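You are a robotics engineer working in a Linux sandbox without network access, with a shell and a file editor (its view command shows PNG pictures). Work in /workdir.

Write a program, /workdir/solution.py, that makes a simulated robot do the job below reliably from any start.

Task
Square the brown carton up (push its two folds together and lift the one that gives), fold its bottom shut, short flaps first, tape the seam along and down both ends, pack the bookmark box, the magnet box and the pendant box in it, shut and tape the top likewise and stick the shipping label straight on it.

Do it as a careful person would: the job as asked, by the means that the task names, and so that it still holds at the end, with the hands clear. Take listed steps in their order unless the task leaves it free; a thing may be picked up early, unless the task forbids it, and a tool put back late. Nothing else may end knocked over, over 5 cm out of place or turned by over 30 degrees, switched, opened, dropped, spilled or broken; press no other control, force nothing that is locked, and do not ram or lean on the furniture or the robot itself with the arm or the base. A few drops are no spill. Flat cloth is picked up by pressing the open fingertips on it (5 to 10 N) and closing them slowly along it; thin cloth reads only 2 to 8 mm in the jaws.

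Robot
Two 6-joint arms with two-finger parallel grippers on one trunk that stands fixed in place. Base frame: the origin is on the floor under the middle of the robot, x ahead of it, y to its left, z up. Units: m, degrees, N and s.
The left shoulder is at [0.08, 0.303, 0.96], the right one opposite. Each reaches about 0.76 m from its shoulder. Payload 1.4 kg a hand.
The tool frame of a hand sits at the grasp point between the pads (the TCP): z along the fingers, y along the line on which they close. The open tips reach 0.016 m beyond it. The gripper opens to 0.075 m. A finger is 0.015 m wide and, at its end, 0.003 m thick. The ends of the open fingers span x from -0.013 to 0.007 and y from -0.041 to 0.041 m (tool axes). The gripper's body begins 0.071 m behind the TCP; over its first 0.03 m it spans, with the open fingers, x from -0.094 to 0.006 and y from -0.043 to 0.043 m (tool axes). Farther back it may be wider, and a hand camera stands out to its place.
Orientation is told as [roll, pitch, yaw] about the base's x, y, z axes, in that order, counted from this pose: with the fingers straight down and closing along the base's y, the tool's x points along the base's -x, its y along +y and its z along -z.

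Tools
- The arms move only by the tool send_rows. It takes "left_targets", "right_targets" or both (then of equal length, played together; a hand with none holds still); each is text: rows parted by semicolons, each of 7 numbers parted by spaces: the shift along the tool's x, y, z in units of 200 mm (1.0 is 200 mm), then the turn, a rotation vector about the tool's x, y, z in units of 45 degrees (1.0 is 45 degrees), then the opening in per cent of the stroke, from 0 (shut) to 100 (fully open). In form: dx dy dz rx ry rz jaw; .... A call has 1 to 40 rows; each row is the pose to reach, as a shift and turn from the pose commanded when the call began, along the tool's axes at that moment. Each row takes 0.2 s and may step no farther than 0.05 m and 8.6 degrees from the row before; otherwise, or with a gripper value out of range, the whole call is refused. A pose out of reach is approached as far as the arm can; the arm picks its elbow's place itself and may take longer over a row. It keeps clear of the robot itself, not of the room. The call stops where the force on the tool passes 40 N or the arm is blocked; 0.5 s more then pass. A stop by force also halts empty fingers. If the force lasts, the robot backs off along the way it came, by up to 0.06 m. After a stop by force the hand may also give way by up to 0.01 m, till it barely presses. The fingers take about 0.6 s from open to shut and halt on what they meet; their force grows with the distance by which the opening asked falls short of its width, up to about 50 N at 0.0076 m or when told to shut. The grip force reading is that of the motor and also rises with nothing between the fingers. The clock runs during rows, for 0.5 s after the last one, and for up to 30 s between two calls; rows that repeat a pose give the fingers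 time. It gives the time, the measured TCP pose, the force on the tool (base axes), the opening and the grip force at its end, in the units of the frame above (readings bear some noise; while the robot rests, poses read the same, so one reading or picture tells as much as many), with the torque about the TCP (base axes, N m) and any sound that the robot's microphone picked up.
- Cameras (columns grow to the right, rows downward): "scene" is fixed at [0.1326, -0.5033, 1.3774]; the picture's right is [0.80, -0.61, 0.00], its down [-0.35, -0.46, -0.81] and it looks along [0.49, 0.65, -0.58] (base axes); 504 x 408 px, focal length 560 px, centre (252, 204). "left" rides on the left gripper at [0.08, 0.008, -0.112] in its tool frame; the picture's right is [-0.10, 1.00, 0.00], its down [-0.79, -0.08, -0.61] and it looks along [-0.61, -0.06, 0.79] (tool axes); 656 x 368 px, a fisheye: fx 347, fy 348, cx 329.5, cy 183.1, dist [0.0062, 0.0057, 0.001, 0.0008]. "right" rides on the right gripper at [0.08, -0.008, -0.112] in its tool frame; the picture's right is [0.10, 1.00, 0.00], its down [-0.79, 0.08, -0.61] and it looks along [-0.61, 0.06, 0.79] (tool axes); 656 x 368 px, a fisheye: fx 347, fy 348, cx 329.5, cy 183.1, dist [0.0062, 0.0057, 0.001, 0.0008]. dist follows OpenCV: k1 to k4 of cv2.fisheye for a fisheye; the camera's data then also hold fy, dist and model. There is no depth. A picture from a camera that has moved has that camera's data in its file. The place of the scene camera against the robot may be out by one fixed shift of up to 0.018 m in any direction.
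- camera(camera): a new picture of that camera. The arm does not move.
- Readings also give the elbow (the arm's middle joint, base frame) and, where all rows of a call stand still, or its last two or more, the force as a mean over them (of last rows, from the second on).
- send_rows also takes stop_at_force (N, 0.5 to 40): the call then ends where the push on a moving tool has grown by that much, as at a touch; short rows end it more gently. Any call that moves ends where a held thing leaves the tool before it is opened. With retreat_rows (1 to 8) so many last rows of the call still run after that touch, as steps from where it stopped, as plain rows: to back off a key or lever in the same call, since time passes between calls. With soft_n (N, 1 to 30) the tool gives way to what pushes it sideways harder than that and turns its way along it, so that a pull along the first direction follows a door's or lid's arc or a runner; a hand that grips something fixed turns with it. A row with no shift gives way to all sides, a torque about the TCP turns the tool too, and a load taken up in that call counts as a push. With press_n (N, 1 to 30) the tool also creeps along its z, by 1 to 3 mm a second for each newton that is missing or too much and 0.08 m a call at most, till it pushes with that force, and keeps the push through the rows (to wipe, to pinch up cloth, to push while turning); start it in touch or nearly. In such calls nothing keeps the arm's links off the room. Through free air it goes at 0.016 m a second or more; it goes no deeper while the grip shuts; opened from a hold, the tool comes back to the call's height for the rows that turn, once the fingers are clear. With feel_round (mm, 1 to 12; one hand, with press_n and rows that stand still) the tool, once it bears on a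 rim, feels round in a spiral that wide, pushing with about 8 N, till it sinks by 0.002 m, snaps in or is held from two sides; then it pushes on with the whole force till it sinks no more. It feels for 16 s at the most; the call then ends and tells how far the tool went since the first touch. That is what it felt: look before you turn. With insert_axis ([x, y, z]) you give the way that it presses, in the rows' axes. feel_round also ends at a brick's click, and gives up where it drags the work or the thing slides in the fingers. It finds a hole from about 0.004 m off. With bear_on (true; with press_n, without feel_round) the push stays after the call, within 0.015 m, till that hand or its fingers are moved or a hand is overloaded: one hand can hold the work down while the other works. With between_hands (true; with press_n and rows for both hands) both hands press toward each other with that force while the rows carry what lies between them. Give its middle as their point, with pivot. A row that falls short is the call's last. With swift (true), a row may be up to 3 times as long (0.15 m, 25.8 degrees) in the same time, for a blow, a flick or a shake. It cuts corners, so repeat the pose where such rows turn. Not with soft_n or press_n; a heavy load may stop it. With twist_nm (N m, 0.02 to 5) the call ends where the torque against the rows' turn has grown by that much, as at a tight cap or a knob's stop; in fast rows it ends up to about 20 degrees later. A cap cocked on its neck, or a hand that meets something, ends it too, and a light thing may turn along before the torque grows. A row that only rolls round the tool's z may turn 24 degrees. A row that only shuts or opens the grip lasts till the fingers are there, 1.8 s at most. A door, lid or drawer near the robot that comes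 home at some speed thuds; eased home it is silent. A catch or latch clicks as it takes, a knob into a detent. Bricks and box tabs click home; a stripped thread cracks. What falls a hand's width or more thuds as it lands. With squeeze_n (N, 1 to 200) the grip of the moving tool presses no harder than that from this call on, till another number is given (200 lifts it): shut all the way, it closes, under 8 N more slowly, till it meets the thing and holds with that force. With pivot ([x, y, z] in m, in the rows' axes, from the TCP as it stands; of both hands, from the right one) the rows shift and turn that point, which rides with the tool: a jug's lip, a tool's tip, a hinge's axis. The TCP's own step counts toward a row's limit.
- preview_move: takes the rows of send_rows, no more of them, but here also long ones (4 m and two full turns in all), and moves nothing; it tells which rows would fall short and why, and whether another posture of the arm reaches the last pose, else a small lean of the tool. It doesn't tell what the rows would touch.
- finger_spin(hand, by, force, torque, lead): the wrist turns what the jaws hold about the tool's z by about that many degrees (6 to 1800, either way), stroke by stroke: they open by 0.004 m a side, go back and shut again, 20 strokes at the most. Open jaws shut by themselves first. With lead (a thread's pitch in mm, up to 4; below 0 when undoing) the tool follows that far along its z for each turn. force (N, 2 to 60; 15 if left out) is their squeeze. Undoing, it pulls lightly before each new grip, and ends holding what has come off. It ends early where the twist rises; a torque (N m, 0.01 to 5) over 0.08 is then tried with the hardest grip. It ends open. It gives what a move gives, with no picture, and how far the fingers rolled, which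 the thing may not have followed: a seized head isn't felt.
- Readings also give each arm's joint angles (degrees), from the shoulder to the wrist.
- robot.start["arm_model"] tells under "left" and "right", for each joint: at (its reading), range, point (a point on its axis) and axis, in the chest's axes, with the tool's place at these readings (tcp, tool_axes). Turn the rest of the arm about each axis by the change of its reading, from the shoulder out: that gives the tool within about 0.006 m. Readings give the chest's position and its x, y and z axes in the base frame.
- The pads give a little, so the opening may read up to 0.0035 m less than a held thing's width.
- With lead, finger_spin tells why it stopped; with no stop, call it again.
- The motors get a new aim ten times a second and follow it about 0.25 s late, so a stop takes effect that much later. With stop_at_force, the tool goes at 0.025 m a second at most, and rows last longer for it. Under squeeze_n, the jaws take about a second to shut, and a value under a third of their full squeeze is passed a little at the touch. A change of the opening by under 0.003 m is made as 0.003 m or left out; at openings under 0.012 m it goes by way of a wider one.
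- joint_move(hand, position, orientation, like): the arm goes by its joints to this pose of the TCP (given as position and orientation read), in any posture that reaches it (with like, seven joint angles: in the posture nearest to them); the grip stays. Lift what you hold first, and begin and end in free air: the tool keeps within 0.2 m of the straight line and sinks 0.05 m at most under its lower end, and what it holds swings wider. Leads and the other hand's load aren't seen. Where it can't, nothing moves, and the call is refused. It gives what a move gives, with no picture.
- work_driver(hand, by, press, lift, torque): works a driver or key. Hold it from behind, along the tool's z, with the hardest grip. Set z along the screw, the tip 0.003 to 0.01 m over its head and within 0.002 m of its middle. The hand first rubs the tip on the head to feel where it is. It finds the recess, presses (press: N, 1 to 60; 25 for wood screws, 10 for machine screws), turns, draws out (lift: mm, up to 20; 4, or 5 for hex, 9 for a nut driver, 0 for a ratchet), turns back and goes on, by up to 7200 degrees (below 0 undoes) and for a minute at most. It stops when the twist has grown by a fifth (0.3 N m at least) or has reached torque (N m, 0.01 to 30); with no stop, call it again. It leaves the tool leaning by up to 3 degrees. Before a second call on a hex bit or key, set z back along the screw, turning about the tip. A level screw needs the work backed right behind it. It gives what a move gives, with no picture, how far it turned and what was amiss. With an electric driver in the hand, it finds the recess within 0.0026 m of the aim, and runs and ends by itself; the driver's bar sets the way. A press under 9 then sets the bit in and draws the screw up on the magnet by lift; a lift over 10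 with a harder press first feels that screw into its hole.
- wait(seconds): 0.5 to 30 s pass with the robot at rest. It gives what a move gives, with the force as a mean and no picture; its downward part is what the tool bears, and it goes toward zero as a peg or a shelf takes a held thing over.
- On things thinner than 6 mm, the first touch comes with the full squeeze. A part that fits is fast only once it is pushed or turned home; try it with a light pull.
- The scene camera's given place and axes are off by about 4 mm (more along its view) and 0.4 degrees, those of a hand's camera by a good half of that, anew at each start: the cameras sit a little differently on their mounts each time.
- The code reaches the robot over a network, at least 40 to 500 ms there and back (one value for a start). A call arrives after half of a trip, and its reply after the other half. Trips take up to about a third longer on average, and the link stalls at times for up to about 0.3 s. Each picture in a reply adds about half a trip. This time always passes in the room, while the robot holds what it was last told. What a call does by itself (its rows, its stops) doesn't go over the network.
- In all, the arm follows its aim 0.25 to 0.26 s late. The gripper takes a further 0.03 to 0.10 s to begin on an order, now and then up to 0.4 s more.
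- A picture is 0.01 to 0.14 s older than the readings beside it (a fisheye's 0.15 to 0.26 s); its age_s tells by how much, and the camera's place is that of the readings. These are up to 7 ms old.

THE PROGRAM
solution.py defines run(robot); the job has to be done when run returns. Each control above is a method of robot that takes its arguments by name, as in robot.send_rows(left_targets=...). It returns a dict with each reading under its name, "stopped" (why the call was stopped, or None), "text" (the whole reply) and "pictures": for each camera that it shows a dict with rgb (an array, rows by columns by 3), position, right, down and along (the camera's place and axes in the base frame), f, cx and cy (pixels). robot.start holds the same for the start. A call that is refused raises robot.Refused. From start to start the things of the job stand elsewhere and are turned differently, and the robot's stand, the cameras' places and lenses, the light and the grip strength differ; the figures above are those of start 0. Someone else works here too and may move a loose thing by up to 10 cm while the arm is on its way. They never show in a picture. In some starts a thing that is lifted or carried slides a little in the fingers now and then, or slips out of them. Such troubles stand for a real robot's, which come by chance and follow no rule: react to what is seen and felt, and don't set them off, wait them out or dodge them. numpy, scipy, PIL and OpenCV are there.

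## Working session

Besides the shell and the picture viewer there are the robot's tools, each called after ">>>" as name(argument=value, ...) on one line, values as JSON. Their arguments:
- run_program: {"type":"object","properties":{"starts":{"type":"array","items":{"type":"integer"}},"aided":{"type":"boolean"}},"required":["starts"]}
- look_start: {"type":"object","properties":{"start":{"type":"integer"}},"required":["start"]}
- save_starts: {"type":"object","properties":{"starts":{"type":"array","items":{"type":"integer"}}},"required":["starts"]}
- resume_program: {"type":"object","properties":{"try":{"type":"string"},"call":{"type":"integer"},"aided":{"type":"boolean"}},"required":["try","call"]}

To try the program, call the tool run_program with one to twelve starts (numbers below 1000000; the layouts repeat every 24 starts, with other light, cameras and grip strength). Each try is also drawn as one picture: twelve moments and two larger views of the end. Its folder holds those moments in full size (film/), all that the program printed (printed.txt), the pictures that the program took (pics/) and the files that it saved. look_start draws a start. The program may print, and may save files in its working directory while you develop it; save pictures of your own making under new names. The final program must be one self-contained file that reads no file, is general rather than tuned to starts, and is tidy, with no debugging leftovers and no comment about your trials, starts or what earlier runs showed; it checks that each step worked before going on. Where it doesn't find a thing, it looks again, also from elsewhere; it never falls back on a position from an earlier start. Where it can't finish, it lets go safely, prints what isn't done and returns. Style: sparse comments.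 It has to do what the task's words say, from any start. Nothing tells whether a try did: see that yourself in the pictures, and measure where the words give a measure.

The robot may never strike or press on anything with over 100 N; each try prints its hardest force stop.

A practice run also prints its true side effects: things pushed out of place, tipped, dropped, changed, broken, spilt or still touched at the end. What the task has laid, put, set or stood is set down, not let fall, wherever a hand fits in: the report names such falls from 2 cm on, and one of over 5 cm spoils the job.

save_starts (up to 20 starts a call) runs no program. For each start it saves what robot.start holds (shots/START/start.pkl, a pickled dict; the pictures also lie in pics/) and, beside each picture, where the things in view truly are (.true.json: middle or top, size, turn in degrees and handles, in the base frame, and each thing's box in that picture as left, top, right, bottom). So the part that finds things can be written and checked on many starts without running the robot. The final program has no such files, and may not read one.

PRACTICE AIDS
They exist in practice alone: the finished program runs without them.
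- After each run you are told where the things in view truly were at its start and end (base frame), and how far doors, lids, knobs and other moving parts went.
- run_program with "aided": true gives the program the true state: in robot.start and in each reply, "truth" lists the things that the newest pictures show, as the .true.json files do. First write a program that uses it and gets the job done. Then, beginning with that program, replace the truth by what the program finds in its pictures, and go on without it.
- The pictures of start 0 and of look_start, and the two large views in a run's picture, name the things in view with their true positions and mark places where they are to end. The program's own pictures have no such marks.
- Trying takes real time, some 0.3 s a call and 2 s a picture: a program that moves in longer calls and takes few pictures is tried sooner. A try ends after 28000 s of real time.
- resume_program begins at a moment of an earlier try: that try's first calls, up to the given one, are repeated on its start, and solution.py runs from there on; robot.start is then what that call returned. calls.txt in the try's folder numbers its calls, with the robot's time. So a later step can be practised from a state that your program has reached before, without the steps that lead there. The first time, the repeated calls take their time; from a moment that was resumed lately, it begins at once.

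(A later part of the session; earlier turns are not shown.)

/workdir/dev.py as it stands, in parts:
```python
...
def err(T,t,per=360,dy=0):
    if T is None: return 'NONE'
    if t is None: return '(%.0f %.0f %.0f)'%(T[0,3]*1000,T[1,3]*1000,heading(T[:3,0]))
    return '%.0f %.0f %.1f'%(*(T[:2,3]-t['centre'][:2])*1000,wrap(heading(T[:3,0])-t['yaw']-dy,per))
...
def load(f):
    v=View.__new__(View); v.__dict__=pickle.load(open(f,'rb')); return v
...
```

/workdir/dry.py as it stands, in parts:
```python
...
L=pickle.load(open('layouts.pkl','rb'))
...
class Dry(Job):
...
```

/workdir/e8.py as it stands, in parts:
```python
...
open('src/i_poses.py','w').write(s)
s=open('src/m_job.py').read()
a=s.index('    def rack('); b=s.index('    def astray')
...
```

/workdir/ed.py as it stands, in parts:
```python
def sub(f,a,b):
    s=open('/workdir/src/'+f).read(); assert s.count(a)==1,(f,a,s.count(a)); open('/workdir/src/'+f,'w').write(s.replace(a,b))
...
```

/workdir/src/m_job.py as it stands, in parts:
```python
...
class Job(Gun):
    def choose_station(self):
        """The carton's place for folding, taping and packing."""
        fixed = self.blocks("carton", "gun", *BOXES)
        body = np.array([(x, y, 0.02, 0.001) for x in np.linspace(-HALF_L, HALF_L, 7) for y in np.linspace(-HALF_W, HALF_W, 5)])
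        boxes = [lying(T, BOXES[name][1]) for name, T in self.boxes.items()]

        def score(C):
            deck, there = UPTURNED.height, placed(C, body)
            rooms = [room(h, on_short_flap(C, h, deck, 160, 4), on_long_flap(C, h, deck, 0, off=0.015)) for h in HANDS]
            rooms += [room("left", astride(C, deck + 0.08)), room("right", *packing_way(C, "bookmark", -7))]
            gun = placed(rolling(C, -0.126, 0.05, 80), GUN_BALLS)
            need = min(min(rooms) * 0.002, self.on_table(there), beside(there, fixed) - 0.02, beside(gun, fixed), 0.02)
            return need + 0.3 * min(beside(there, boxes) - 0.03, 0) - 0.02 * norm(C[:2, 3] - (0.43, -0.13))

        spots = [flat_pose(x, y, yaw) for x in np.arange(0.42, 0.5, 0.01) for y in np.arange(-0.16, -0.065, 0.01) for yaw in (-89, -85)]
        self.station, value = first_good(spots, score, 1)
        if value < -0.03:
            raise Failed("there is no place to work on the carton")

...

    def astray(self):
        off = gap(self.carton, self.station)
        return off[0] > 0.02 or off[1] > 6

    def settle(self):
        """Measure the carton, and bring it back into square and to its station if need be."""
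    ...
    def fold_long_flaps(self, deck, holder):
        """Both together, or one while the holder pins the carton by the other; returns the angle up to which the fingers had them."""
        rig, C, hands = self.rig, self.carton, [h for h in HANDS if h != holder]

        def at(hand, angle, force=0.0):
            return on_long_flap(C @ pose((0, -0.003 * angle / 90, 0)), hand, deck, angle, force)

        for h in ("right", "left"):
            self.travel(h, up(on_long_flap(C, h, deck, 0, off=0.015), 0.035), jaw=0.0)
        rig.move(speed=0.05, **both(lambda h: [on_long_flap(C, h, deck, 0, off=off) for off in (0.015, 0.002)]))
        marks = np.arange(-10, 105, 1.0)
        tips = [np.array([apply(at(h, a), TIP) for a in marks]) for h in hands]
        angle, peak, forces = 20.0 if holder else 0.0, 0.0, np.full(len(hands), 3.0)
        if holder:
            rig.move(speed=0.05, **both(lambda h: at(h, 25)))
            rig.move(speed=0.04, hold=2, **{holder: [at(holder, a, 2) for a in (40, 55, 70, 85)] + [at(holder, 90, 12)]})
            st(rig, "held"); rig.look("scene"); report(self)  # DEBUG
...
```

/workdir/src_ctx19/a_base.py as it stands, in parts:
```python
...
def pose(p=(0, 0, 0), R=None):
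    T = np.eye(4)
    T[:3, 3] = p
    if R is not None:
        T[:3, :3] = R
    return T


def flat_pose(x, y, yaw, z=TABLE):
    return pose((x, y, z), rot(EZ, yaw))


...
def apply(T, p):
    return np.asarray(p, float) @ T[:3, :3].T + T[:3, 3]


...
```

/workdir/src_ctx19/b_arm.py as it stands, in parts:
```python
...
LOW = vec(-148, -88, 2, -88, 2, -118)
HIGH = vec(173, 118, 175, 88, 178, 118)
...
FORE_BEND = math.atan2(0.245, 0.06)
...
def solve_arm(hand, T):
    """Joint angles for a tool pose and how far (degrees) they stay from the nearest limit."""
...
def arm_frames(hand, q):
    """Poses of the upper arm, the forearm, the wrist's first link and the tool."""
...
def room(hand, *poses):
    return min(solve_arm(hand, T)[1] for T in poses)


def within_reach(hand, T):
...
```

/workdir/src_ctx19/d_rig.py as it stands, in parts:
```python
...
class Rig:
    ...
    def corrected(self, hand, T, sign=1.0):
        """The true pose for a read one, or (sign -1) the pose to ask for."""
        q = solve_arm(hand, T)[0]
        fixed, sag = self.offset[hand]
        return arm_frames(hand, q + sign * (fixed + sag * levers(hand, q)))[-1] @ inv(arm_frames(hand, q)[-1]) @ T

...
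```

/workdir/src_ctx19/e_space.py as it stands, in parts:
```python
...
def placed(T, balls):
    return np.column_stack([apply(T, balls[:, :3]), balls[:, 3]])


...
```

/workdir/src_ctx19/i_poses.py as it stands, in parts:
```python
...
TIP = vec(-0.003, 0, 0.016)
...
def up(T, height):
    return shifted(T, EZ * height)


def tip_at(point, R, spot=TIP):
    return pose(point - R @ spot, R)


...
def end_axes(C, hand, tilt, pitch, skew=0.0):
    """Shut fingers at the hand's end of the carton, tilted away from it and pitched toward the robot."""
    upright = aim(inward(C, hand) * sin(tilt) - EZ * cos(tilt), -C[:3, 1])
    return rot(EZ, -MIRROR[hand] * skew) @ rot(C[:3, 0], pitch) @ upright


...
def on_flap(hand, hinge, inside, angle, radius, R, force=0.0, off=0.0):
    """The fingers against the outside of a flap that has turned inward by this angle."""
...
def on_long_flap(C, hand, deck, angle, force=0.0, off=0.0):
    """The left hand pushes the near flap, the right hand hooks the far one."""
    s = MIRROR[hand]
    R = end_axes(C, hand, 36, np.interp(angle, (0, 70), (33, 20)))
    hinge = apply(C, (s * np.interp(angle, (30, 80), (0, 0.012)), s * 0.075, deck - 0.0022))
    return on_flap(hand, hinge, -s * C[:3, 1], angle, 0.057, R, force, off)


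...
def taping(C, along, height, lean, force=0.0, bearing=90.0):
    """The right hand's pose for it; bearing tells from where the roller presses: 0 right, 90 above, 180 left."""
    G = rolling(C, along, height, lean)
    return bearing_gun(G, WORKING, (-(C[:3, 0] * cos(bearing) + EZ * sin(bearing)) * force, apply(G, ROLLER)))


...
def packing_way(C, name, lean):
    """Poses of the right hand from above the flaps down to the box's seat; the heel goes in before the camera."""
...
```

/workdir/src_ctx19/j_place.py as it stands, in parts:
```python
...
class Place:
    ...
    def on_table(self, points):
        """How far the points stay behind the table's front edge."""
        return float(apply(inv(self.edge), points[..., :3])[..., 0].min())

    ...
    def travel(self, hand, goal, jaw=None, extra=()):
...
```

```bash
cd /workdir && P=runs/105_start102/pics; python3 mont.py 3 0.8 $P/222_left.png $P/226_right.png $P/229_left.png $P/232_right.png $P/235_left.png $P/238_right.png $P/250_left.png $P/253_right.png $(ls runs/106_start102/film/* | head -1); for n in 222_left 226_right 229_left 232_right 235_left 238_right 250_left 253_right; do python3 -c "
import json;d=json.load(open('$P/$n.json'));print('$n',[round(x,3) for x in d['position']])"; done; sed -n 150,191p runs/105_start102/calls.txt | awk '{printf "%s:%s:%s ",$1,$2,$4}'; grep -n "def on_long_flap" -A16 src/i_poses.py; sed -n 150,260p src/j_place.py
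```

```text
222_left [0.253, 0.068, 1.048]
226_right [0.246, -0.327, 1.082]
229_left [0.311, 0.091, 1.051]
232_right [0.305, -0.328, 1.08]
235_left [0.297, 0.063, 1.045]
238_right [0.305, -0.329, 1.08]
250_left [0.252, 0.062, 1.036]
253_right [0.328, -0.443, 1.073]
150:284.2:camera 151:287.7:send_rows 152:288.9:wait 153:289.2:camera 154:290.9:send_rows 155:292.1:wait 156:292.4:camera 157:295.1:send_rows 158:296.4:wait 159:296.6:camera 160:299.7:send_rows 161:301.3:send_rows 162:302.6:send_rows 163:306.0:send_rows 164:309.8:send_rows 165:311.0:wait 166:313.6:send_rows 167:315.0:wait 168:335.8:wait 169:340.2:send_rows 170:342.1:send_rows 171:344.2:send_rows 172:345.9:send_rows 173:347.9:send_rows 174:349.3:send_rows 175:350.6:send_rows 176:351.9:send_rows 177:353.1:send_rows 178:354.2:send_rows 179:355.3:send_rows 180:356.4:send_rows 181:357.6:send_rows 182:358.9:send_rows 183:360.1:send_rows 184:361.2:send_rows 185:362.3:send_rows 186:363.5:send_rows 187:366.1:send_rows 188:368.5:send_rows 189:369.8:wait 190:370.0:camera 191:372.7:send_rows 96:def on_long_flap(C, hand, deck, angle, force=0.0, off=0.0):
97-    """The left hand pushes the near flap, the right hand hooks the far one."""
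98-    s = MIRROR[hand]
99-    R = end_axes(C, hand, 36, np.interp(angle, (0, 70), (33, 20)))
100-    hinge = apply(C, (s * np.interp(angle, (30, 80), (0, 0.012)), s * 0.075, deck - 0.0022))
101-    return on_flap(hand, hinge, -s * C[:3, 1], angle, 0.057, R, force, off)
102-
103-
104-def astride(C, height, force=0.0, along=-0.07):
105-    """The open left fingers on both long flaps."""
106-    point = apply(C, (along, 0, height))
107-    return pushing("left", tip_at(point, aim(C[:3, 0] - EZ, -C[:3, 0]), (0.007, 0, 0.016)), (-EZ * force, point))
108-
109-
110-def steadying(C, height, style, force=0.0):
111-    """The shut left fingers on the top, out of the gun's way."""
112-    along, across, bearing, slope, roll = style
            found = finder(views[-1:]) if views else None
            if found is None and attempt:
                found = finder(views + [self.rig.look("scene")])
        if found is None:
            raise Failed(f"the {name} is not to be seen")
        return found

    def hunt(self, finder, name, near, views=(), extra=()):
        """Like seek, but all over the table, beginning near a point."""
        views = list(views)
        spots = [apply(self.edge, (x, y, 0)) for x in (0.1, 0.3) for y in (-0.58, -0.38, -0.14, 0.14, 0.36)]
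        spots = [near] + sorted(spots, key=lambda spot: norm(spot - near))
        found = finder(views) if views else None
        while found is None and spots:
            spot = spots.pop(0)
            hand = HANDS[int(spot[1] < 0)]
            self.rest(other(hand))
            new = self.view_from(hand, spot, (0.28, 0.42), (42, 90), extra=extra)
            views += new
            found = finder(new) if new else None
            found = finder(views) if found is None and len(views) > 1 else found
        if found is None:
            raise Failed(f"the {name} is not to be seen")
        return found

    def inspect(self, finder, old, name, hand, grasp, target, jaw, show=None):
        """Find a thing anew from close by, if possible with the hand already turned for its grasp."""
        T, views = tip_at(target, grasp[:3, :3], (-0.03, 0, 0.105)), []
        if unit(apply(T, CAMERA) - target)[2] > 0.65 and self.slack(hand, [T], self.blocks(), jaw, self.partner(hand)) > 0.012:
            self.travel(hand, T, jaw=jaw)
            views = [self.snapshot(hand)]
        try:
            return self.seek(lambda views: finder(views, old), name, hand, target, views, near=up(grasp, 0.08), show=show)
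        except Failed:
            return self.hunt(finder, name, target)

    def set_carton(self, T, form):
        self.carton, self.form = T, form
        self.bulk = ((0, 0, form.half[2]), form.half + 0.003)

    def view_carton(self, hand, finder):
        near = on_end(self.carton, hand, -0.02, self.form.height + 0.03, 20, off=0.05)
        end = MIRROR[hand] * HALF_L
        show = [(end, y, z) for y in (-0.04, 0.04) for z in np.linspace(0.02, self.form.height - 0.02, 4)]
        show += [self.form.half * (x, y, z) for x in (-1, 1) for y in (-1, 1) for z in (0, 2)]
        return self.seek(finder, "carton", hand, apply(self.carton, (0, 0, self.form.half[2])), distances=(0.33, 0.42),
                         elevations=(32, 55), near=near, show=apply(self.carton, show), side=-inward(self.carton, hand))

    def measure(self, *hands):
        """Find the opened carton anew with each of these hands; returns each picture with its own finding."""
        def finder(views):
            T, shear, share = find_carton(views[-1], self.form, self.carton)
            if share < 0.6 or gap(T, self.carton)[0] > 0.04:
                T, shear, share = find_carton(views[-1], self.form, self.carton, (0, -25, 25, -50, 50))
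            if share > 0.4:
                self.carton = T
            return (views[-1], T, shear) if share > 0.6 and views[-1].name in HANDS else None

        for _ in range(2):
            before, found = self.carton, []
            for h in hands:
                found.append(self.view_carton(h, finder))
            self.carton, self.shear = blend(found[0][1], found[-1][1], 0.5), (found[0][2] + found[-1][2]) / 2
            if gap(before, self.carton)[0] < 0.04:
                break
        return [f[:2] for f in found]

    def survey(self):
        rig = self.rig
        views = [rig.look(c, data) for c, data in rig.robot.start["pictures"].items()]
        clutter = [Block(pose((0.8, 0, TABLE)), (0.6, 1.0, FEEDER_TOP))]
        for _ in range(3):
            flat = spot_flat(views)
            if flat is None:
                rig.move(**{h: rest_pose(h) for h in HANDS})
                views = [rig.look(c) for c in ("scene",) + HANDS]
                continue
            self.edge = find_table_edge(views, flat)
            if self.edge is None:
                self.edge = flat @ flat_pose(0.075, -FLAP_END, 90, 0)
            self.rest("right", "left")
            views = [self.snapshot(h) for h in HANDS]
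            for h in HANDS:
                blocks, partner = self.blocks() + clutter, self.partner(h)
                poses = [T for T in viewpoints(h, apply(flat, FLAT_BULK[0]), (0.29, 0.38), (50, 90), 2500)
                         if abs(T[:3, 1] @ flat[:3, 0]) > 0.45 and self.slack(h, [T], blocks, partner=partner) > 0.022]
                for T in varied(h, poses, 9, rig.cmd[h]) if poses else ():
                    self.travel(h, T, extra=clutter)
                    views.append(self.snapshot(h))
                self.travel(h, rest_pose(h), extra=clutter)
            views.append(rig.look("scene"))
            self.carton, sound = adjust(rig, views, flat)
            if sound:
                break
            views = views[-1:] + [rig.look(c) for c in HANDS]
        else:
            raise Failed("the flat carton cannot be measured")
        edge = find_table_edge(views, self.carton)
        self.edge = self.edge if edge is None else edge
        left, right = apply(self.edge, (0.22, 0.32, 0)), apply(self.edge, (0.25, -0.35, 0))
        self.label = self.hunt(find_label, "label", left + self.edge[:3, 0] * 0.1, views, clutter)
        for name in BOXES:
            self.boxes[name] = self.hunt(lambda v: find_box(v, name), name + " box", left, views, clutter)
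        self.gun = self.hunt(find_gun, "tape gun", right, views, clutter)
        self.widen()

    def widen(self):
        """The wall and the leaflet lie beyond all things."""
        corners = [apply(T, BOXES[name][1] * (a, b, 0)) for name, T in self.boxes.items() for a in (-0.5, 0.5) for b in (-0.5, 0.5)]
        self.wall = max(self.wall, max(p[1] for p in corners + [apply(self.label, (0, 0.06, 0))]) + 0.07)
        self.back = max(self.back, apply(inv(self.edge), corners)[:, 0].max() + 0.03)
```

View /workdir/v/m.png

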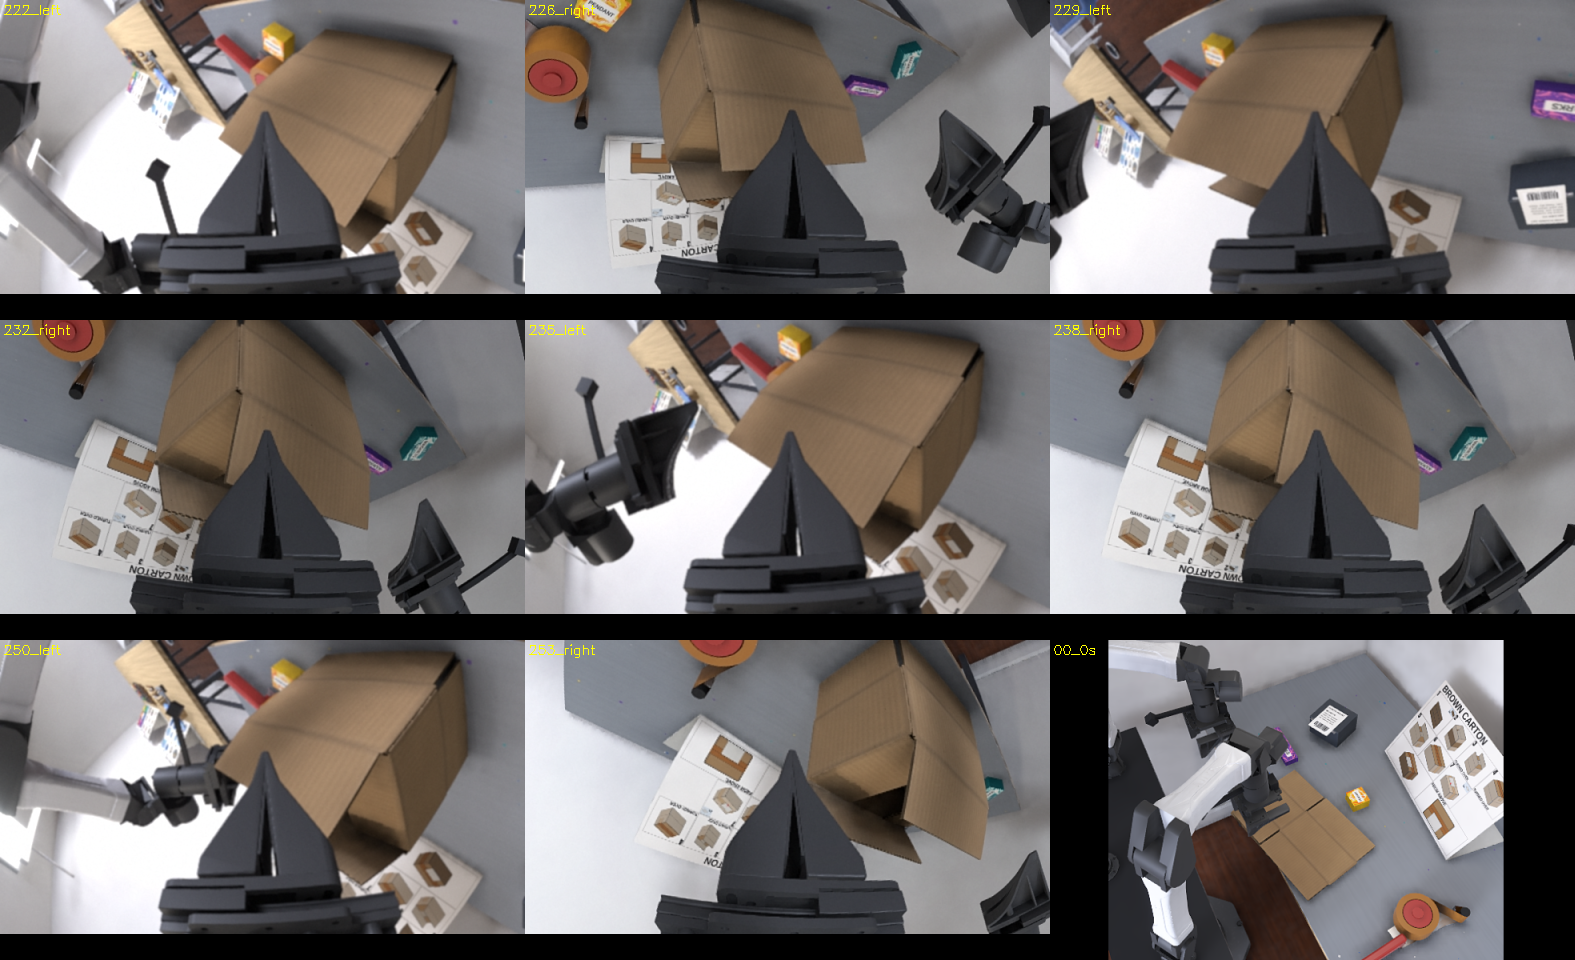

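```bash
cd /workdir && cat src/e_space.py | sed -n 55,114p; cat src/d_rig.py | sed -n 1,140p; python3 - <<'E'
import sys; sys.path.insert(0,'/workdir')
from dev import *
C=flat_pose(0.482,-0.139,-85)
for x in (0.44,0.46,0.482,0.50):
    C=flat_pose(x,-0.139,-85)
    T=up(on_long_flap(C,'right',0.179,0,off=0.015),0.035)
    print(x,T[:3,3].round(3),T[:3,2].round(2),room('right',T),solve_arm('right',T)[0].round())
E
```

```text
    gaps = [balls[:, 2] - TABLE] + [b.distance(balls[:, :3]) for b in blocks]
    return float((np.min(gaps, 0) - balls[:, 3]).min())


def apart(a, b):
    d = np.linalg.norm(a[:, None, :3] - b[None, :, :3], axis=-1)
    return float((d - a[:, None, 3] - b[None, :, 3]).min())


def other(hand):
    return HANDS[hand == "left"]


def joint_line(hand, qa, qb, step=4.0):
    n = max(1, math.ceil(np.abs(qb - qa).max() / step))
    return [arm_frames(hand, qa + (qb - qa) * i / n)[-1] for i in range(1, n + 1)]


def free_way(hand, start, goal, blocks, partner, load, jaw, attempt):
    """Poses from start to goal that keep clear of the blocks and the other arm."""
    margin = 0.02 + 0.01 * attempt

    def gap_at(T):
        balls = np.vstack([arm_balls(hand, T, jaw), placed(T, tip_balls(jaw) if load is None else load)])
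        return min(clearance(balls, blocks), apart(balls, partner) - 0.01)

    ends = [(T[:3, 3], gap_at(T) - 0.002) for T in (start, goal)]
    tight = min(5.0, room(hand, start, goal) - 0.2)

    def slack(way, floor):
        worst = 1.0
        for T in way:
            need = min([margin] + [g + 0.3 * norm(T[:3, 3] - p) for p, g in ends])
            worst = min(worst, gap_at(T) - need, (room(hand, T) - tight) * 0.01)
            if worst < floor:
                break
        return worst

    qa, qb = solve_arm(hand, start)[0], solve_arm(hand, goal)[0]
    lifts = [vec(0, -a, b, 0, 0, 0) for a, b in ((10, 0), (20, 0), (25, 15), (35, 0), (45, 20))]
    plans = [[]] + [via for d in lifts for via in ([(qa + qb) / 2 + d], [qa + d], [qb + d], [qa + d, qb + d])]
    plans, dice = plans[1 + 4 * attempt:] if attempt else plans, np.random.default_rng(attempt)
    for _ in range(150):
        plans.append([q + lifts[dice.integers(4)] + dice.normal(0, 18, 6) for q in (qa, qb)])
    best = (-1.0, None)
    for via in plans:
        stops = [qa] + [np.clip(q, LOW + 6, HIGH - 6) for q in via] + [qb]
        way = [T for a, b in zip(stops, stops[1:]) for T in joint_line(hand, a, b)]
        score = slack(way, best[0])
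        if score > best[0]:
            best = (score, way)
        if score >= 0:
            break
    if best[0] < 0.008 - margin:
        raise Failed(f"no free way for the {hand} hand")
    return best[1][:-1] + [goal]


def tip_balls(jaw):
    return np.array([(-0.003, s * (jaw / 2 + 0.002), 0.008, 0.008) for s in (-1, 1)])
# ---------------------------------------------------------------- motion

class Rig:
    """Both arms, moved by absolute poses."""

    def __init__(self, robot):
        self.robot = robot
        self.cmd, self.asked, self.at, self.read, self.cast = {}, {}, {}, {}, {}
        self.offset = {h: np.zeros((2, 6)) for h in HANDS}
        self.mount = {c: np.eye(4) for c in HANDS + ("scene",)}
        self.held, self.gentle, self.heard = dict.fromkeys(HANDS, 0.0), set(), ""
        self.take(robot.start)
        self.resync(*HANDS)
        self.jaw = {h: self.opening(h) for h in HANDS}

    def resync(self, *hands):
        for h in hands:
            self.cmd[h], self.asked[h] = self.at[h].copy(), self.read[h].copy()

    def corrected(self, hand, T, sign=1.0):
        """The true pose for a read one, or (sign -1) the pose to ask for."""
        q = solve_arm(hand, T)[0]
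        fixed, sag = self.offset[hand]
        return arm_frames(hand, q + sign * (fixed + sag * levers(hand, q)))[-1] @ inv(arm_frames(hand, q)[-1]) @ T

    def recount(self):
        self.cmd = {h: self.corrected(h, self.asked[h]) for h in HANDS}
        self.take(self.last)

    def take(self, reply):
        if "left_position" in reply:
            self.last = reply
            self.heard += str(reply.get("heard") or "")
            for h in HANDS:
                self.read[h] = pose(reply[h + "_position"], from_rpy(reply[h + "_orientation"]))
                self.at[h] = self.corrected(h, self.read[h])
        return reply

    def opening(self, hand):
        return float(self.last[hand + "_opening"])

    def check_grips(self):
        for h, width in self.held.items():
            if self.jaw[h] == 0 and self.opening(h) < max(width - 0.005, width / 3):
                self.held[h] = 0.0
                self.resync(*HANDS)
                raise Slipped(f"the {h} hand has lost its load")

    def force(self, hand):
        return np.array(self.last[hand + "_force"], float)

    def look(self, camera, data=None):
        if data is None:
            data = self.robot.camera(camera=camera)["pictures"][camera]
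        view = View(data, self.cast.get(camera))
        self.cast.setdefault(camera, view.cast)
        view.name, view.given, view.read = camera, view.T.copy(), self.read.get(camera)
        if camera in HANDS:
            for part in hand_hulls(self.opening(camera)):
                view.hide_hull(apply(view.read, part))
        self.repose(view)
        for h in HANDS:
            if h != camera:
                view.hide_balls(arm_balls(h, self.at[h], self.opening(h)))
                view.hide_hull(apply(self.at[h], np.vstack(hand_hulls(self.opening(h)))))
        return view

    def repose(self, view):
        view.T = view.given @ self.mount[view.name]
        if view.name in HANDS:
            view.T = self.corrected(view.name, view.read) @ inv(view.read) @ view.T

    def wait(self, seconds):
        self.take(self.robot.wait(seconds=seconds))

    def play(self, tracks, **options):
        """Send per-hand lists of (pose, opening), one entry a row."""
        emptied = {h for h in self.gentle & set(tracks) if not self.held[h]}
        if emptied:
            options, self.gentle = {"squeeze_n": 200, **options}, self.gentle - emptied
        n = max(len(t) for t in tracks.values())
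        tracks = {h: list(t) + [t[-1]] * (n - len(t)) for h, t in tracks.items()}
        size = math.ceil(n / math.ceil(n / 40))
        for first in range(0, n, size):
            args, ends = {}, {}
            for h, track in tracks.items():
                rows, ask, back = [], self.asked[h], inv(self.asked[h])
                for T, jaw in track[first:first + size]:
                    if room(h, self.corrected(h, T, -1)) < 0: print("OUT OF REACH", h, solve_arm(h, T)[0].round())  # DEBUG
                    goal = within_reach(h, self.corrected(h, T, -1))
                    ask = blend(ask, goal, 1 / max(1.0, *np.divide(gap(ask, goal), (0.049, 8.5))))
                    D = back @ ask
                    row = [*D[:3, 3] / 0.2, *np.degrees(logm(D[:3, :3])) / 45, np.clip(jaw / STROKE * 100, 0, 100)]
                    rows.append(" ".join(f"{v:.5f}" for v in row))
                args[h + "_targets"], ends[h] = "; ".join(rows), (T, ask, jaw)
            reply = self.take(self.robot.send_rows(**args, **options))
            for h, end in ends.items():
                self.cmd[h], self.asked[h], self.jaw[h] = end
            self.check_grips()
            if reply["stopped"]:
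                self.wait(0.5)
                self.resync(*HANDS)
                return reply["stopped"]
            short = [h for h in HANDS if f"{h} hand out of reach" in reply["text"]]
            if short:
                self.resync(*short)
                return "out of reach"
        return None

    def move(self, speed=0.12, turn=35.0, hold=0, jaw=None, options=None, **paths):
        """Lead hands through lists of poses; lists of equal length are kept in step."""
        paths = {h: [self.cmd[h]] + (p if isinstance(p, list) else [p]) for h, p in paths.items()}
        legs = max(len(p) for p in paths.values())
        paths = {h: p + [p[-1]] * (legs - len(p)) for h, p in paths.items()}
        cost = [0.0]
        for i in range(1, legs):
            gaps = np.array([gap(p[i - 1], p[i]) for p in paths.values()])
            cost.append(cost[-1] + max(1e-6, (gaps / (min(speed * 0.2, 0.045), min(turn * 0.2, 8.0))).max()))
        n = max(1, math.ceil(cost[-1]))
        marks = np.interp(np.arange(1, n + 1) * cost[-1] / n, cost, np.arange(legs))
        tracks = {}
        for h, p in paths.items():
            want = jaw.get(h, self.jaw[h]) if isinstance(jaw, dict) else self.jaw[h] if jaw is None else jaw
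            tracks[h] = []
            for m in marks:
                i = min(int(m), legs - 2)
                tracks[h].append((blend(p[i], p[i + 1], m - i), want))
            tracks[h] += [tracks[h][-1]] * hold
        return self.play(tracks, **(options or {}))

    def grip(self, hand, squeeze):
        """Shut the jaws with this force; returns their opening."""
        self.play({hand: [(self.cmd[hand], 0.0)] * 7}, squeeze_n=squeeze)
        self.held[hand] = self.opening(hand)
        self.gentle.add(hand)
        return self.held[hand]

    def release(self, hand, width):
        self.play({hand: [(self.cmd[hand], width)] * 3})
        self.held[hand] = 0.0
0.44 [ 0.548 -0.139  1.018] [ 0.39  0.62 -0.68] 30.072431992792367 [ 7. 36. 59. 51. 55.  3.]
0.46 [ 0.568 -0.139  1.018] [ 0.39  0.62 -0.68] 18.82705313381937 [ 7. 42. 48. 56. 55.  2.]
0.482 [ 0.59  -0.139  1.018] [ 0.39  0.62 -0.68] -2.05707300828559 [ 7. 54. 27. 65. 55.  2.]
0.5 [ 0.608 -0.139  1.018] [ 0.39  0.62 -0.68] -19.019787153802778 [ 7. 60. 16. 70. 55.  2.]
```

```bash
cd /workdir && sed -n 1,75p dry.py; grep -n "def within_reach" -A12 src/b_arm.py; grep -n "^LOW\|^HIGH\|def room" -A3 src/b_arm.py
```

```text
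# kinematic dry run of the whole job without vision: finds Python errors and planning failures
from dev import *
import dev, io, contextlib
from multiprocessing import Pool
L=pickle.load(open('layouts.pkl','rb'))
class Bot:
    def __init__(s,n):
        s.start=pickle.load(open(f'shots/{n}/start.pkl','rb')); s.n=0; s.t=0; s.width=0; s.hold=set()
        s.T={h:rest_pose(h) for h in HANDS}; s.o=dict.fromkeys(HANDS,0.0); s.start=dict(s.start,**s.reply())
    def reply(s):
        r={'stopped':None,'text':'','t':s.t,'heard':'rip'}
        for h in HANDS: r.update({h+'_position':s.T[h][:3,3],h+'_orientation':to_rpy(s.T[h][:3,:3]),h+'_opening':s.o[h],h+'_force':[0,0,0]})
        return r
    def wait(s,seconds): s.t+=seconds; s.n+=1; return s.reply()
    def send_rows(s,**k):
        s.n+=1; rows=0
        for h in HANDS:
            if h+'_targets' in k:
                R=k[h+'_targets'].split(';'); rows=len(R); x=np.array(R[-1].split(),float); assert rows<=40
                s.T[h]=s.T[h]@pose(x[:3]*0.2,expm(np.radians(x[3:6]*45))); want=x[6]*0.00075
                if want>0: s.o[h]=want; s.hold.discard(h)
                elif rows==7 and len(set(r.strip() for r in R))==1 and 'squeeze_n' in k: s.o[h]=s.width; s.hold.add(h)
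                elif h not in s.hold: s.o[h]=0
        s.t+=rows*0.2+0.9; return s.reply()
class V:
    def __init__(s,T,name): s.T=T; s.name=name
class Dry(Job):
    def __init__(s,n):
        Job.__init__(s,Bot(n)); l=L[n]; s.rig.look=lambda c,d=None:V(s.rig.at.get(c,np.eye(4))@pose(CAMERA),c)
        s.boxes=dict(l['boxes']); s.label=l['label']; s.carton=l['carton']; s.edge=l['edge']
        s.gun=l['gun'] if l['gun'] is not None else flat_pose(s.edge[0,3]+0.24,min(-0.4,apply(s.carton,(0.26,0,0))[1]-0.12),0); s.widen()
    def survey(s): pass
    def seek(s,finder,name,hand,target,views=(),**w):
        if not views and not s.view_from(hand,target,**w): print('NOVIEW',name,hand)
        if name=='carton': return (V(None,hand),s.carton,0.0)
        if name.endswith(' box'): s.rig.robot.width=BOXES[name[:-4]][1][1]; return s.boxes[name[:-4]]
        s.rig.robot.width={'tape gun':0.0218,'label':0.0003}.get(name,0)
        return {'tape gun':s.gun,'label':s.label,'flat carton':s.carton}.get(name,True)
    def feel_table(s,poses): return both(lambda h:(0,0))
    def recognise(s,*f):
        s.carton=s.station; s.view_carton('right',None); s.view_carton('left',None); s.set_carton(s.station,TALL if TALL in f else LYING if s.form is UPTURNED else OPEN)
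    def tape_lies(s,*a): return True
    def lies_inside(s,name): s.view_from("right", apply(s.carton,(0,0,0.05)), (0.3, 0.36), (72, 90), show=apply(s.carton, INSIDE)); return True
    def meet_wall(s,a,h,l,f): s.roll((a,h,l,f,0 if a>0 else 180)); return a
    def roll(s,*k): Job.roll(s,*k); s.k=k[-1]; return True
    def roller(s): return vec(s.k[0],0,s.k[1]) if hasattr(s,'k') else np.zeros(3)
dev.white_at=lambda *a:True; dev.report=lambda j:None; dev.find_flat=lambda v:None
_k=[0]
def _fl(v,T,*r): return None if r else T
dev.fit_label=_fl
def one(n):
    buf=io.StringIO(); t=time.time(); res='ok'
    with contextlib.redirect_stdout(buf):
        j=Dry(n)
        try:
            for name,step in j.steps(): print('STEP',name); j.attempt(step)
            res+=' D %s'%err(j.bending,None)
        except Failed as e: res=f'FAILED in {name}: {e} '+' '.join(f.name for f in traceback.extract_tb(e.__traceback__)[2:])
        except Exception: res=' '.join(f'{f.name}:{f.lineno}' for f in traceback.extract_tb(sys.exc_info()[2])[2:])+' '+repr(sys.exc_info()[1])
    odd=[];step=''
    for l in buf.getvalue().splitlines():
        if l.startswith('STEP'): step=l[5:14]
        elif 'slid' in l: res+=' slid %.0f %.0f'%(lambda g:(g[0]*1000,g[1]))(eval(l.split('slid')[1].split(')')[0]+')'))
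        elif 'label (' in l: res+=' '+l.split('label')[1].split('|')[0]
        elif 'OUT OF' in l or 'NOVIEW' in l or 'trouble' in l: odd.append(step+':'+l)
    return f'{n:2d} cpu {time.time()-t:.0f} sim {j.rig.robot.t:.0f} calls {j.rig.robot.n} {res}'+(f'\n     {len(odd)} odd: {odd[0]} .. {odd[-1]}' if odd else '')
if __name__=='__main__':
  with Pool(2) as p:
    for s in p.imap(one,[int(a) for a in sys.argv[1:]] or range(24)): print(s,flush=True)
54:def within_reach(hand, T):
55-    q, spare = solve_arm(hand, T)
56-    if spare >= 1:
57-        return T
58-    q = np.clip(q, LOW + 1, HIGH - 1)
59-    q[2] = max(q[2], 105 - math.degrees(FORE_BEND))
60-    return arm_frames(hand, q)[-1]
61-
62-
63-def jacobian(hand, q):
64-    """Columns: TCP shift (m) and turn (rad) for one radian of each joint."""
65-    T = arm_frames(hand, q)[-1]
66-    J = np.zeros((6, 6))
4:LOW = vec(-148, -88, 2, -88, 2, -118)
5:HIGH = vec(173, 118, 175, 88, 178, 118)
6-SHOULDER_Z = 0.96
7-UPPER, FORE, WRIST = 0.264, math.hypot(0.245, 0.06), 0.074
8-FORE_BEND = math.atan2(0.245, 0.06)
--
50:def room(hand, *poses):
51-    return min(solve_arm(hand, T)[1] for T in poses)
52-
53-
```

```bash
cd /workdir && cat > t92.py <<'E'
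from dry import *
def far_margin(C,f):
    for d in np.arange(0,0.1,0.002):
        if room('right',*f(C@pose((0,d,0))))<1: return round(d*1000)
    return 99
def near_margin(C,h,f):
    for d in np.arange(0,0.1,0.002):
        if room(h,*f(C@pose((0,-d,0))))<1: return round(d*1000)
    return 99
deck=UPTURNED.height
for n in range(24):
    with contextlib.redirect_stdout(io.StringIO()):
        j=Dry(n)
    try: j.choose_station()
    except Failed: print(n,'fail'); continue
    C=j.station
    body = np.array([(x, y, 0.02, 0.001) for x in (-HALF_L, HALF_L) for y in (-HALF_W, HALF_W)])
    print(n,err(C,None),'edge',round(j.on_table(placed(C,body))*1000),'far: approach',far_margin(C,lambda C:[up(on_long_flap(C,'right',deck,0,off=0.015),0.035)]),
      'hook',far_margin(C,lambda C:[on_long_flap(C,'right',deck,0,off=0.015)]),'top',far_margin(C,lambda C:[up(on_long_flap(C,'right',0.106,0,off=0.015),0.035),on_long_flap(C,'right',0.106,0,off=0.015)]),'pack',far_margin(C,lambda C:packing_way(C,'bookmark',-7)), 'tape',far_margin(C,lambda C:[taping(C,END+0.04,0.13,0),taping(C,0,0.19,0),taping(C,-0.126,0.05,70),taping(C,-0.05,0.284,14)]))
E
python3 t92.py; grep -n "def end_axes" -A8 src/i_poses.py;  grep -n "def on_flap" -A12 src/i_poses.py
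```

```text
0 (430 -130 -89) edge 34 far: approach 62 hook 80 top 96 pack 99 tape 99
1 (430 -130 -89) edge 119 far: approach 62 hook 80 top 96 pack 99 tape 99
2 (430 -130 -89) edge 87 far: approach 62 hook 80 top 96 pack 99 tape 99
3 (430 -130 -89) edge 86 far: approach 62 hook 80 top 96 pack 99 tape 99
4 (430 -130 -89) edge 34 far: approach 62 hook 80 top 96 pack 99 tape 99
5 (430 -130 -89) edge 74 far: approach 62 hook 80 top 96 pack 99 tape 99
6 (460 -130 -89) edge 23 far: approach 32 hook 50 top 66 pack 80 tape 99
7 (430 -130 -89) edge 38 far: approach 62 hook 80 top 96 pack 99 tape 99
8 (430 -130 -89) edge 93 far: approach 62 hook 80 top 96 pack 99 tape 99
9 (480 -130 -85) edge 24 far: approach 0 hook 20 top 36 pack 64 tape 99
10 (430 -130 -89) edge 86 far: approach 62 hook 80 top 96 pack 99 tape 99
11 (430 -130 -89) edge 77 far: approach 62 hook 80 top 96 pack 99 tape 99
12 (430 -130 -89) edge 85 far: approach 62 hook 80 top 96 pack 99 tape 99
13 (430 -150 -89) edge 84 far: approach 62 hook 80 top 96 pack 99 tape 99
14 (420 -130 -89) edge 92 far: approach 72 hook 90 top 99 pack 99 tape 99
15 (420 -150 -89) edge 118 far: approach 72 hook 90 top 99 pack 99 tape 99
16 (430 -130 -89) edge 38 far: approach 62 hook 80 top 96 pack 99 tape 99
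17 (430 -130 -89) edge 83 far: approach 62 hook 80 top 96 pack 99 tape 99
18 (430 -130 -89) edge 74 far: approach 62 hook 80 top 96 pack 99 tape 99
19 (430 -130 -89) edge 73 far: approach 62 hook 80 top 96 pack 99 tape 99
20 (430 -130 -89) edge 42 far: approach 62 hook 80 top 96 pack 99 tape 99
21 (430 -130 -89) edge 134 far: approach 62 hook 80 top 96 pack 99 tape 99
22 fail
23 (440 -130 -89) edge 29 far: approach 52 hook 70 top 86 pack 99 tape 99
22:def end_axes(C, hand, tilt, pitch, skew=0.0):
23-    """Shut fingers at the hand's end of the carton, tilted away from it and pitched toward the robot."""
24-    upright = aim(inward(C, hand) * sin(tilt) - EZ * cos(tilt), -C[:3, 1])
25-    return rot(EZ, -MIRROR[hand] * skew) @ rot(C[:3, 0], pitch) @ upright
26-
27-
28-def at_fold(C, hand, along, height, extra_tilt=0.0):
29-    R = end_axes(C, hand, FOLD_TILT[hand] + extra_tilt, 20, 12)
30-    corner = (0.007, 0.003 * np.sign(R[:, 1] @ inward(C, hand)), 0.016)
81:def on_flap(hand, hinge, inside, angle, radius, R, force=0.0, off=0.0):
82-    """The fingers against the outside of a flap that has turned inward by this angle."""
83-    outside, outward = EZ * sin(angle) - inside * cos(angle), inside * sin(angle) + EZ * cos(angle)
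84-    ridges = FINGER_RIDGES @ R.T
85-    deepest = (ridges[ridges @ outward < 0.075 - radius] @ outside).min()
86-    point = hinge + outward * radius + outside * (0.0035 + off)
87-    return pushing(hand, tip_at(point - outside * deepest, R), (-outside * force, point))
88-
89-
90-def on_short_flap(C, hand, deck, angle, force=0.0, off=0.0):
91-    n = inward(C, hand)
92-    R = end_axes(C, hand, np.interp(angle, (0, 60, 110, 140), (30, 25, 14, 3)), 20)
93-    return on_flap(hand, apply(C, (0, -0.012, deck - 0.0065)) - n * 0.11, n, angle, 0.057, R, force, off)
```

```bash
cd /workdir && cat > t93.py <<'E'
from dry import *
def far_margin(C,f):
    for d in np.arange(-0.03,0.1,0.002):
        if room('right',*f(C@pose((0,d,0))))<1: return round(d*1000)
    return 99
def olf(C, hand, deck, angle, more, tilt=36,along=0, force=0.0, off=0.0):
    s = MIRROR[hand]
    R = end_axes(C, hand, tilt, np.interp(angle, (0, 70), (33+more, 20)))
    hinge = apply(C, (along+s * np.interp(angle, (30, 80), (0, 0.012)), s * 0.075, deck - 0.0022))
    return on_flap(hand, hinge, -s * C[:3, 1], angle, 0.057, R, force, off)
for yaw in (-85,-89,-93):
  C=flat_pose(0.48,-0.13,yaw)
  for more in (0,6,12,18):
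    print(yaw,more,far_margin(C,lambda C:[up(olf(C,'right',0.179,0,more,off=0.015),0.035)]),far_margin(C,lambda C:[olf(C,'right',0.179,0,more,off=0.015)]),far_margin(C,lambda C:[olf(C,'right',0.179,0,more,off=0.0)]))
C=flat_pose(0.48,-0.13,-85)
for tilt in (30,36,42): print('tilt',tilt,far_margin(C,lambda C:[up(olf(C,'right',0.179,0,0,tilt,off=0.015),0.035)]))
for y in (-0.1,-0.13,-0.16): print('y',y,far_margin(flat_pose(0.48,y,-85),lambda C:[up(olf(C,'right',0.179,0,0,off=0.015),0.035)]))
print(err(L[9]['edge'],None),err(L[6]['edge'],None))
E
python3 t93.py; grep -l "" runs/*_start{9,33,57,81}/log.txt 2>/dev/null | tail -3
```

```text
-85 0 0 20 34
-85 6 24 40 56
-85 12 44 60 76
-85 18 64 78 94
-89 0 12 30 44
-89 6 34 50 66
-89 12 54 70 86
-89 18 74 88 99
-93 0 22 40 56
-93 6 44 62 76
-93 12 64 80 96
-93 18 84 98 99
tilt 30 0
tilt 36 0
tilt 42 0
y -0.1 -2
y -0.13 0
y -0.16 0
(368 -242 0) (357 -75 0)
runs/065_start33/log.txt
runs/087_start57/log.txt
runs/094_start57/log.txt
```

```bash
cd /workdir && sed -n 9,50p src/b_arm.py
```

```text
WRIST_TO_TCP = vec(0.044, 0, 0.1663)
STIFFNESS = vec(300, 300, 300, 13.6, 13.6, 12)


def solve_arm(hand, T):
    """Joint angles for a tool pose and how far (degrees) they stay from the nearest limit."""
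    s = MIRROR[hand]
    R = T[:3, :3]
    w = T[:3, 3] - R @ WRIST_TO_TCP - (0.06, -0.3 * s, SHOULDER_Z)
    a1 = math.atan2(w[1], w[0])
    c, n = math.cos(a1), math.sin(a1)
    M = np.array([[c, n, 0], [-n, c, 0], [0, 0, 1]]) @ R @ DOWN
    pitch = math.atan2(M[0, 2], M[2, 2])
    a5 = math.asin(max(-1.0, min(1.0, M[1, 2])))
    a6 = -math.atan2(M[1, 0], M[1, 1])
    r = math.hypot(w[0], w[1]) - 0.02 + WRIST * math.sin(pitch)
    z = w[2] + WRIST * math.cos(pitch)
    d = math.hypot(r, z)
    over = max(0.0, d - (UPPER + FORE - 1e-4))
    d = max(d - over, 0.03)
    inner = math.acos((UPPER ** 2 + d * d - FORE ** 2) / (2 * UPPER * d))
    bend = math.acos((d * d - UPPER ** 2 - FORE ** 2) / (2 * UPPER * FORE))
    a2 = math.atan2(r, z) - inner
    a3 = bend - FORE_BEND
    q = np.degrees([s * a1, a2, a3, pitch - a2 - a3, s * a5, s * a6]) + (0, 0, 90, 90, 90, 0)
    q[3] = wrap(q[3])
    room = min((q - LOW).min(), (HIGH - q).min(), math.degrees(bend) - 15 - over * 500, (norm(w) - 0.16) * 500)
    return q, float(room)


def arm_frames(hand, q):
    """Poses of the upper arm, the forearm, the wrist's first link and the tool."""
    s = MIRROR[hand]
    R = rot(EZ, s * q[0])
    upper = pose(vec(0.06, -0.3 * s, SHOULDER_Z) + R @ (0.02, 0, 0), R @ rot(EY, q[1]))
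    fore = upper @ pose((0, 0, UPPER), rot(EY, q[2] - 90))
    wrist = fore @ pose((0.245, 0, 0.06), rot(EY, q[3] - 90))
    R = rot(EX, -s * (q[4] - 90)) @ rot(EZ, -s * q[5]) @ DOWN
    return upper, fore, wrist, wrist @ pose(R @ WRIST_TO_TCP - (0, 0, WRIST), R)


def room(hand, *poses):
```

```bash
cd /workdir && python3 - <<'E'
from ed import *
sub('b_arm.py',"""    q = np.clip(q, LOW + 1, HIGH - 1)
    q[2] = max(q[2], 105 - math.degrees(FORE_BEND))
    return arm_frames(hand, q)[-1]""","""    q = q + max(0.0, 105 - math.degrees(FORE_BEND) - q[2]) * vec(0, -0.49, 1, -0.51, 0, 0)
    return arm_frames(hand, np.clip(q, LOW + 1, HIGH - 1))[-1]""")
sub('i_poses.py','''def astride(''','''def over_long_flap(C, hand, deck):
    """Above the upright flap; the right hand pitches on, which spares reach."""
    T = up(on_long_flap(C, hand, deck, 0, off=0.015), 0.037)
    return tip_at(apply(T, TIP), rot(C[:3, 0], 6 * (hand == "right")) @ T[:3, :3])


def astride(''')
sub('m_job.py',"self.travel(h, up(on_long_flap(C, h, deck, 0, off=0.015), 0.035), jaw=0.0)","self.travel(h, over_long_flap(C, h, deck), jaw=0.0)")
sub('m_job.py',"""    def astray(self):
        off = gap(self.carton, self.station)
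        return off[0] > 0.02 or off[1] > 6
""","""    def astray(self):
        off = gap(self.carton, self.station)
        here, there = (self.far_room(C, min(self.form.height, UPTURNED.height)) for C in (self.carton, self.station))
        return off[0] > 0.02 or off[1] > 6 or here < min(-5, there - 15)
""")
sub('m_job.py',"""    def choose_station(self):""","""    def far_room(self, C, deck):
        \"\"\"The room in the right arm's joints at the far flap.\"\"\"
        poses = over_long_flap(C, "right", deck), on_long_flap(C, "right", deck, 0, off=0.015)
        return room("right", *[self.rig.corrected("right", T, -1) for T in poses])

    def choose_station(self):""")
sub('m_job.py',"""rooms += [room("left", astride(C, deck + 0.08)), room("right", *packing_way(C, "bookmark", -7))]""",
"""rooms += [room("left", astride(C, deck + 0.08)), room("right", *packing_way(C, "bookmark", -7)), self.far_room(C, deck) / 2]""")
sub('m_job.py',"for yaw in (-89, -85)]","for yaw in (-89, -85)]")
E
grep -n "def tip_at" -A6 src/i_poses.py; grep -n "^TIP" src/*.py
sed -i "s/lambda C:\[up(on_long_flap(C,'right',deck,0,off=0.015),0.035)\]/lambda C:[over_long_flap(C,'right',deck)]/; s/for n in range(24)/for n in (4,6,9,13,14,23)/" t92.py; python3 t92.py
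python3 - <<'E'
from dev import *
for x in (0.48,0.5,0.51,0.52,0.54):
    T=over_long_flap(flat_pose(x,-0.13,-89),'right',0.179); W=within_reach('right',T); print(x,round(room('right',T),1),(W-T)[:3,3].round(3),round(gap(W,T)[1],1))
E
```

```text
14:def tip_at(point, R, spot=TIP):
15-    return pose(point - R @ spot, R)
16-
17-
18-def inward(C, hand):
19-    return -MIRROR[hand] * C[:3, 0]
20-
src/i_poses.py:4:TIP = vec(-0.003, 0, 0.016)
4 (430 -130 -89) edge 34 far: approach 86 hook 80 top 96 pack 99 tape 99
6 (460 -130 -89) edge 23 far: approach 56 hook 50 top 66 pack 80 tape 99
9 (480 -130 -85) edge 24 far: approach 26 hook 20 top 36 pack 64 tape 99
13 (430 -150 -89) edge 84 far: approach 88 hook 80 top 96 pack 99 tape 99
14 (420 -130 -89) edge 92 far: approach 96 hook 90 top 99 pack 99 tape 99
23 (440 -130 -89) edge 29 far: approach 76 hook 70 top 86 pack 99 tape 99
0.48 28.1 [0. 0. 0.] 0.0
0.5 16.0 [0. 0. 0.] 0.0
0.51 7.6 [0. 0. 0.] 0.0
0.52 -7.2 [-0.003 -0.    -0.001] 0.0
0.54 -21.0 [-0.018 -0.002 -0.01 ] 0.0
```

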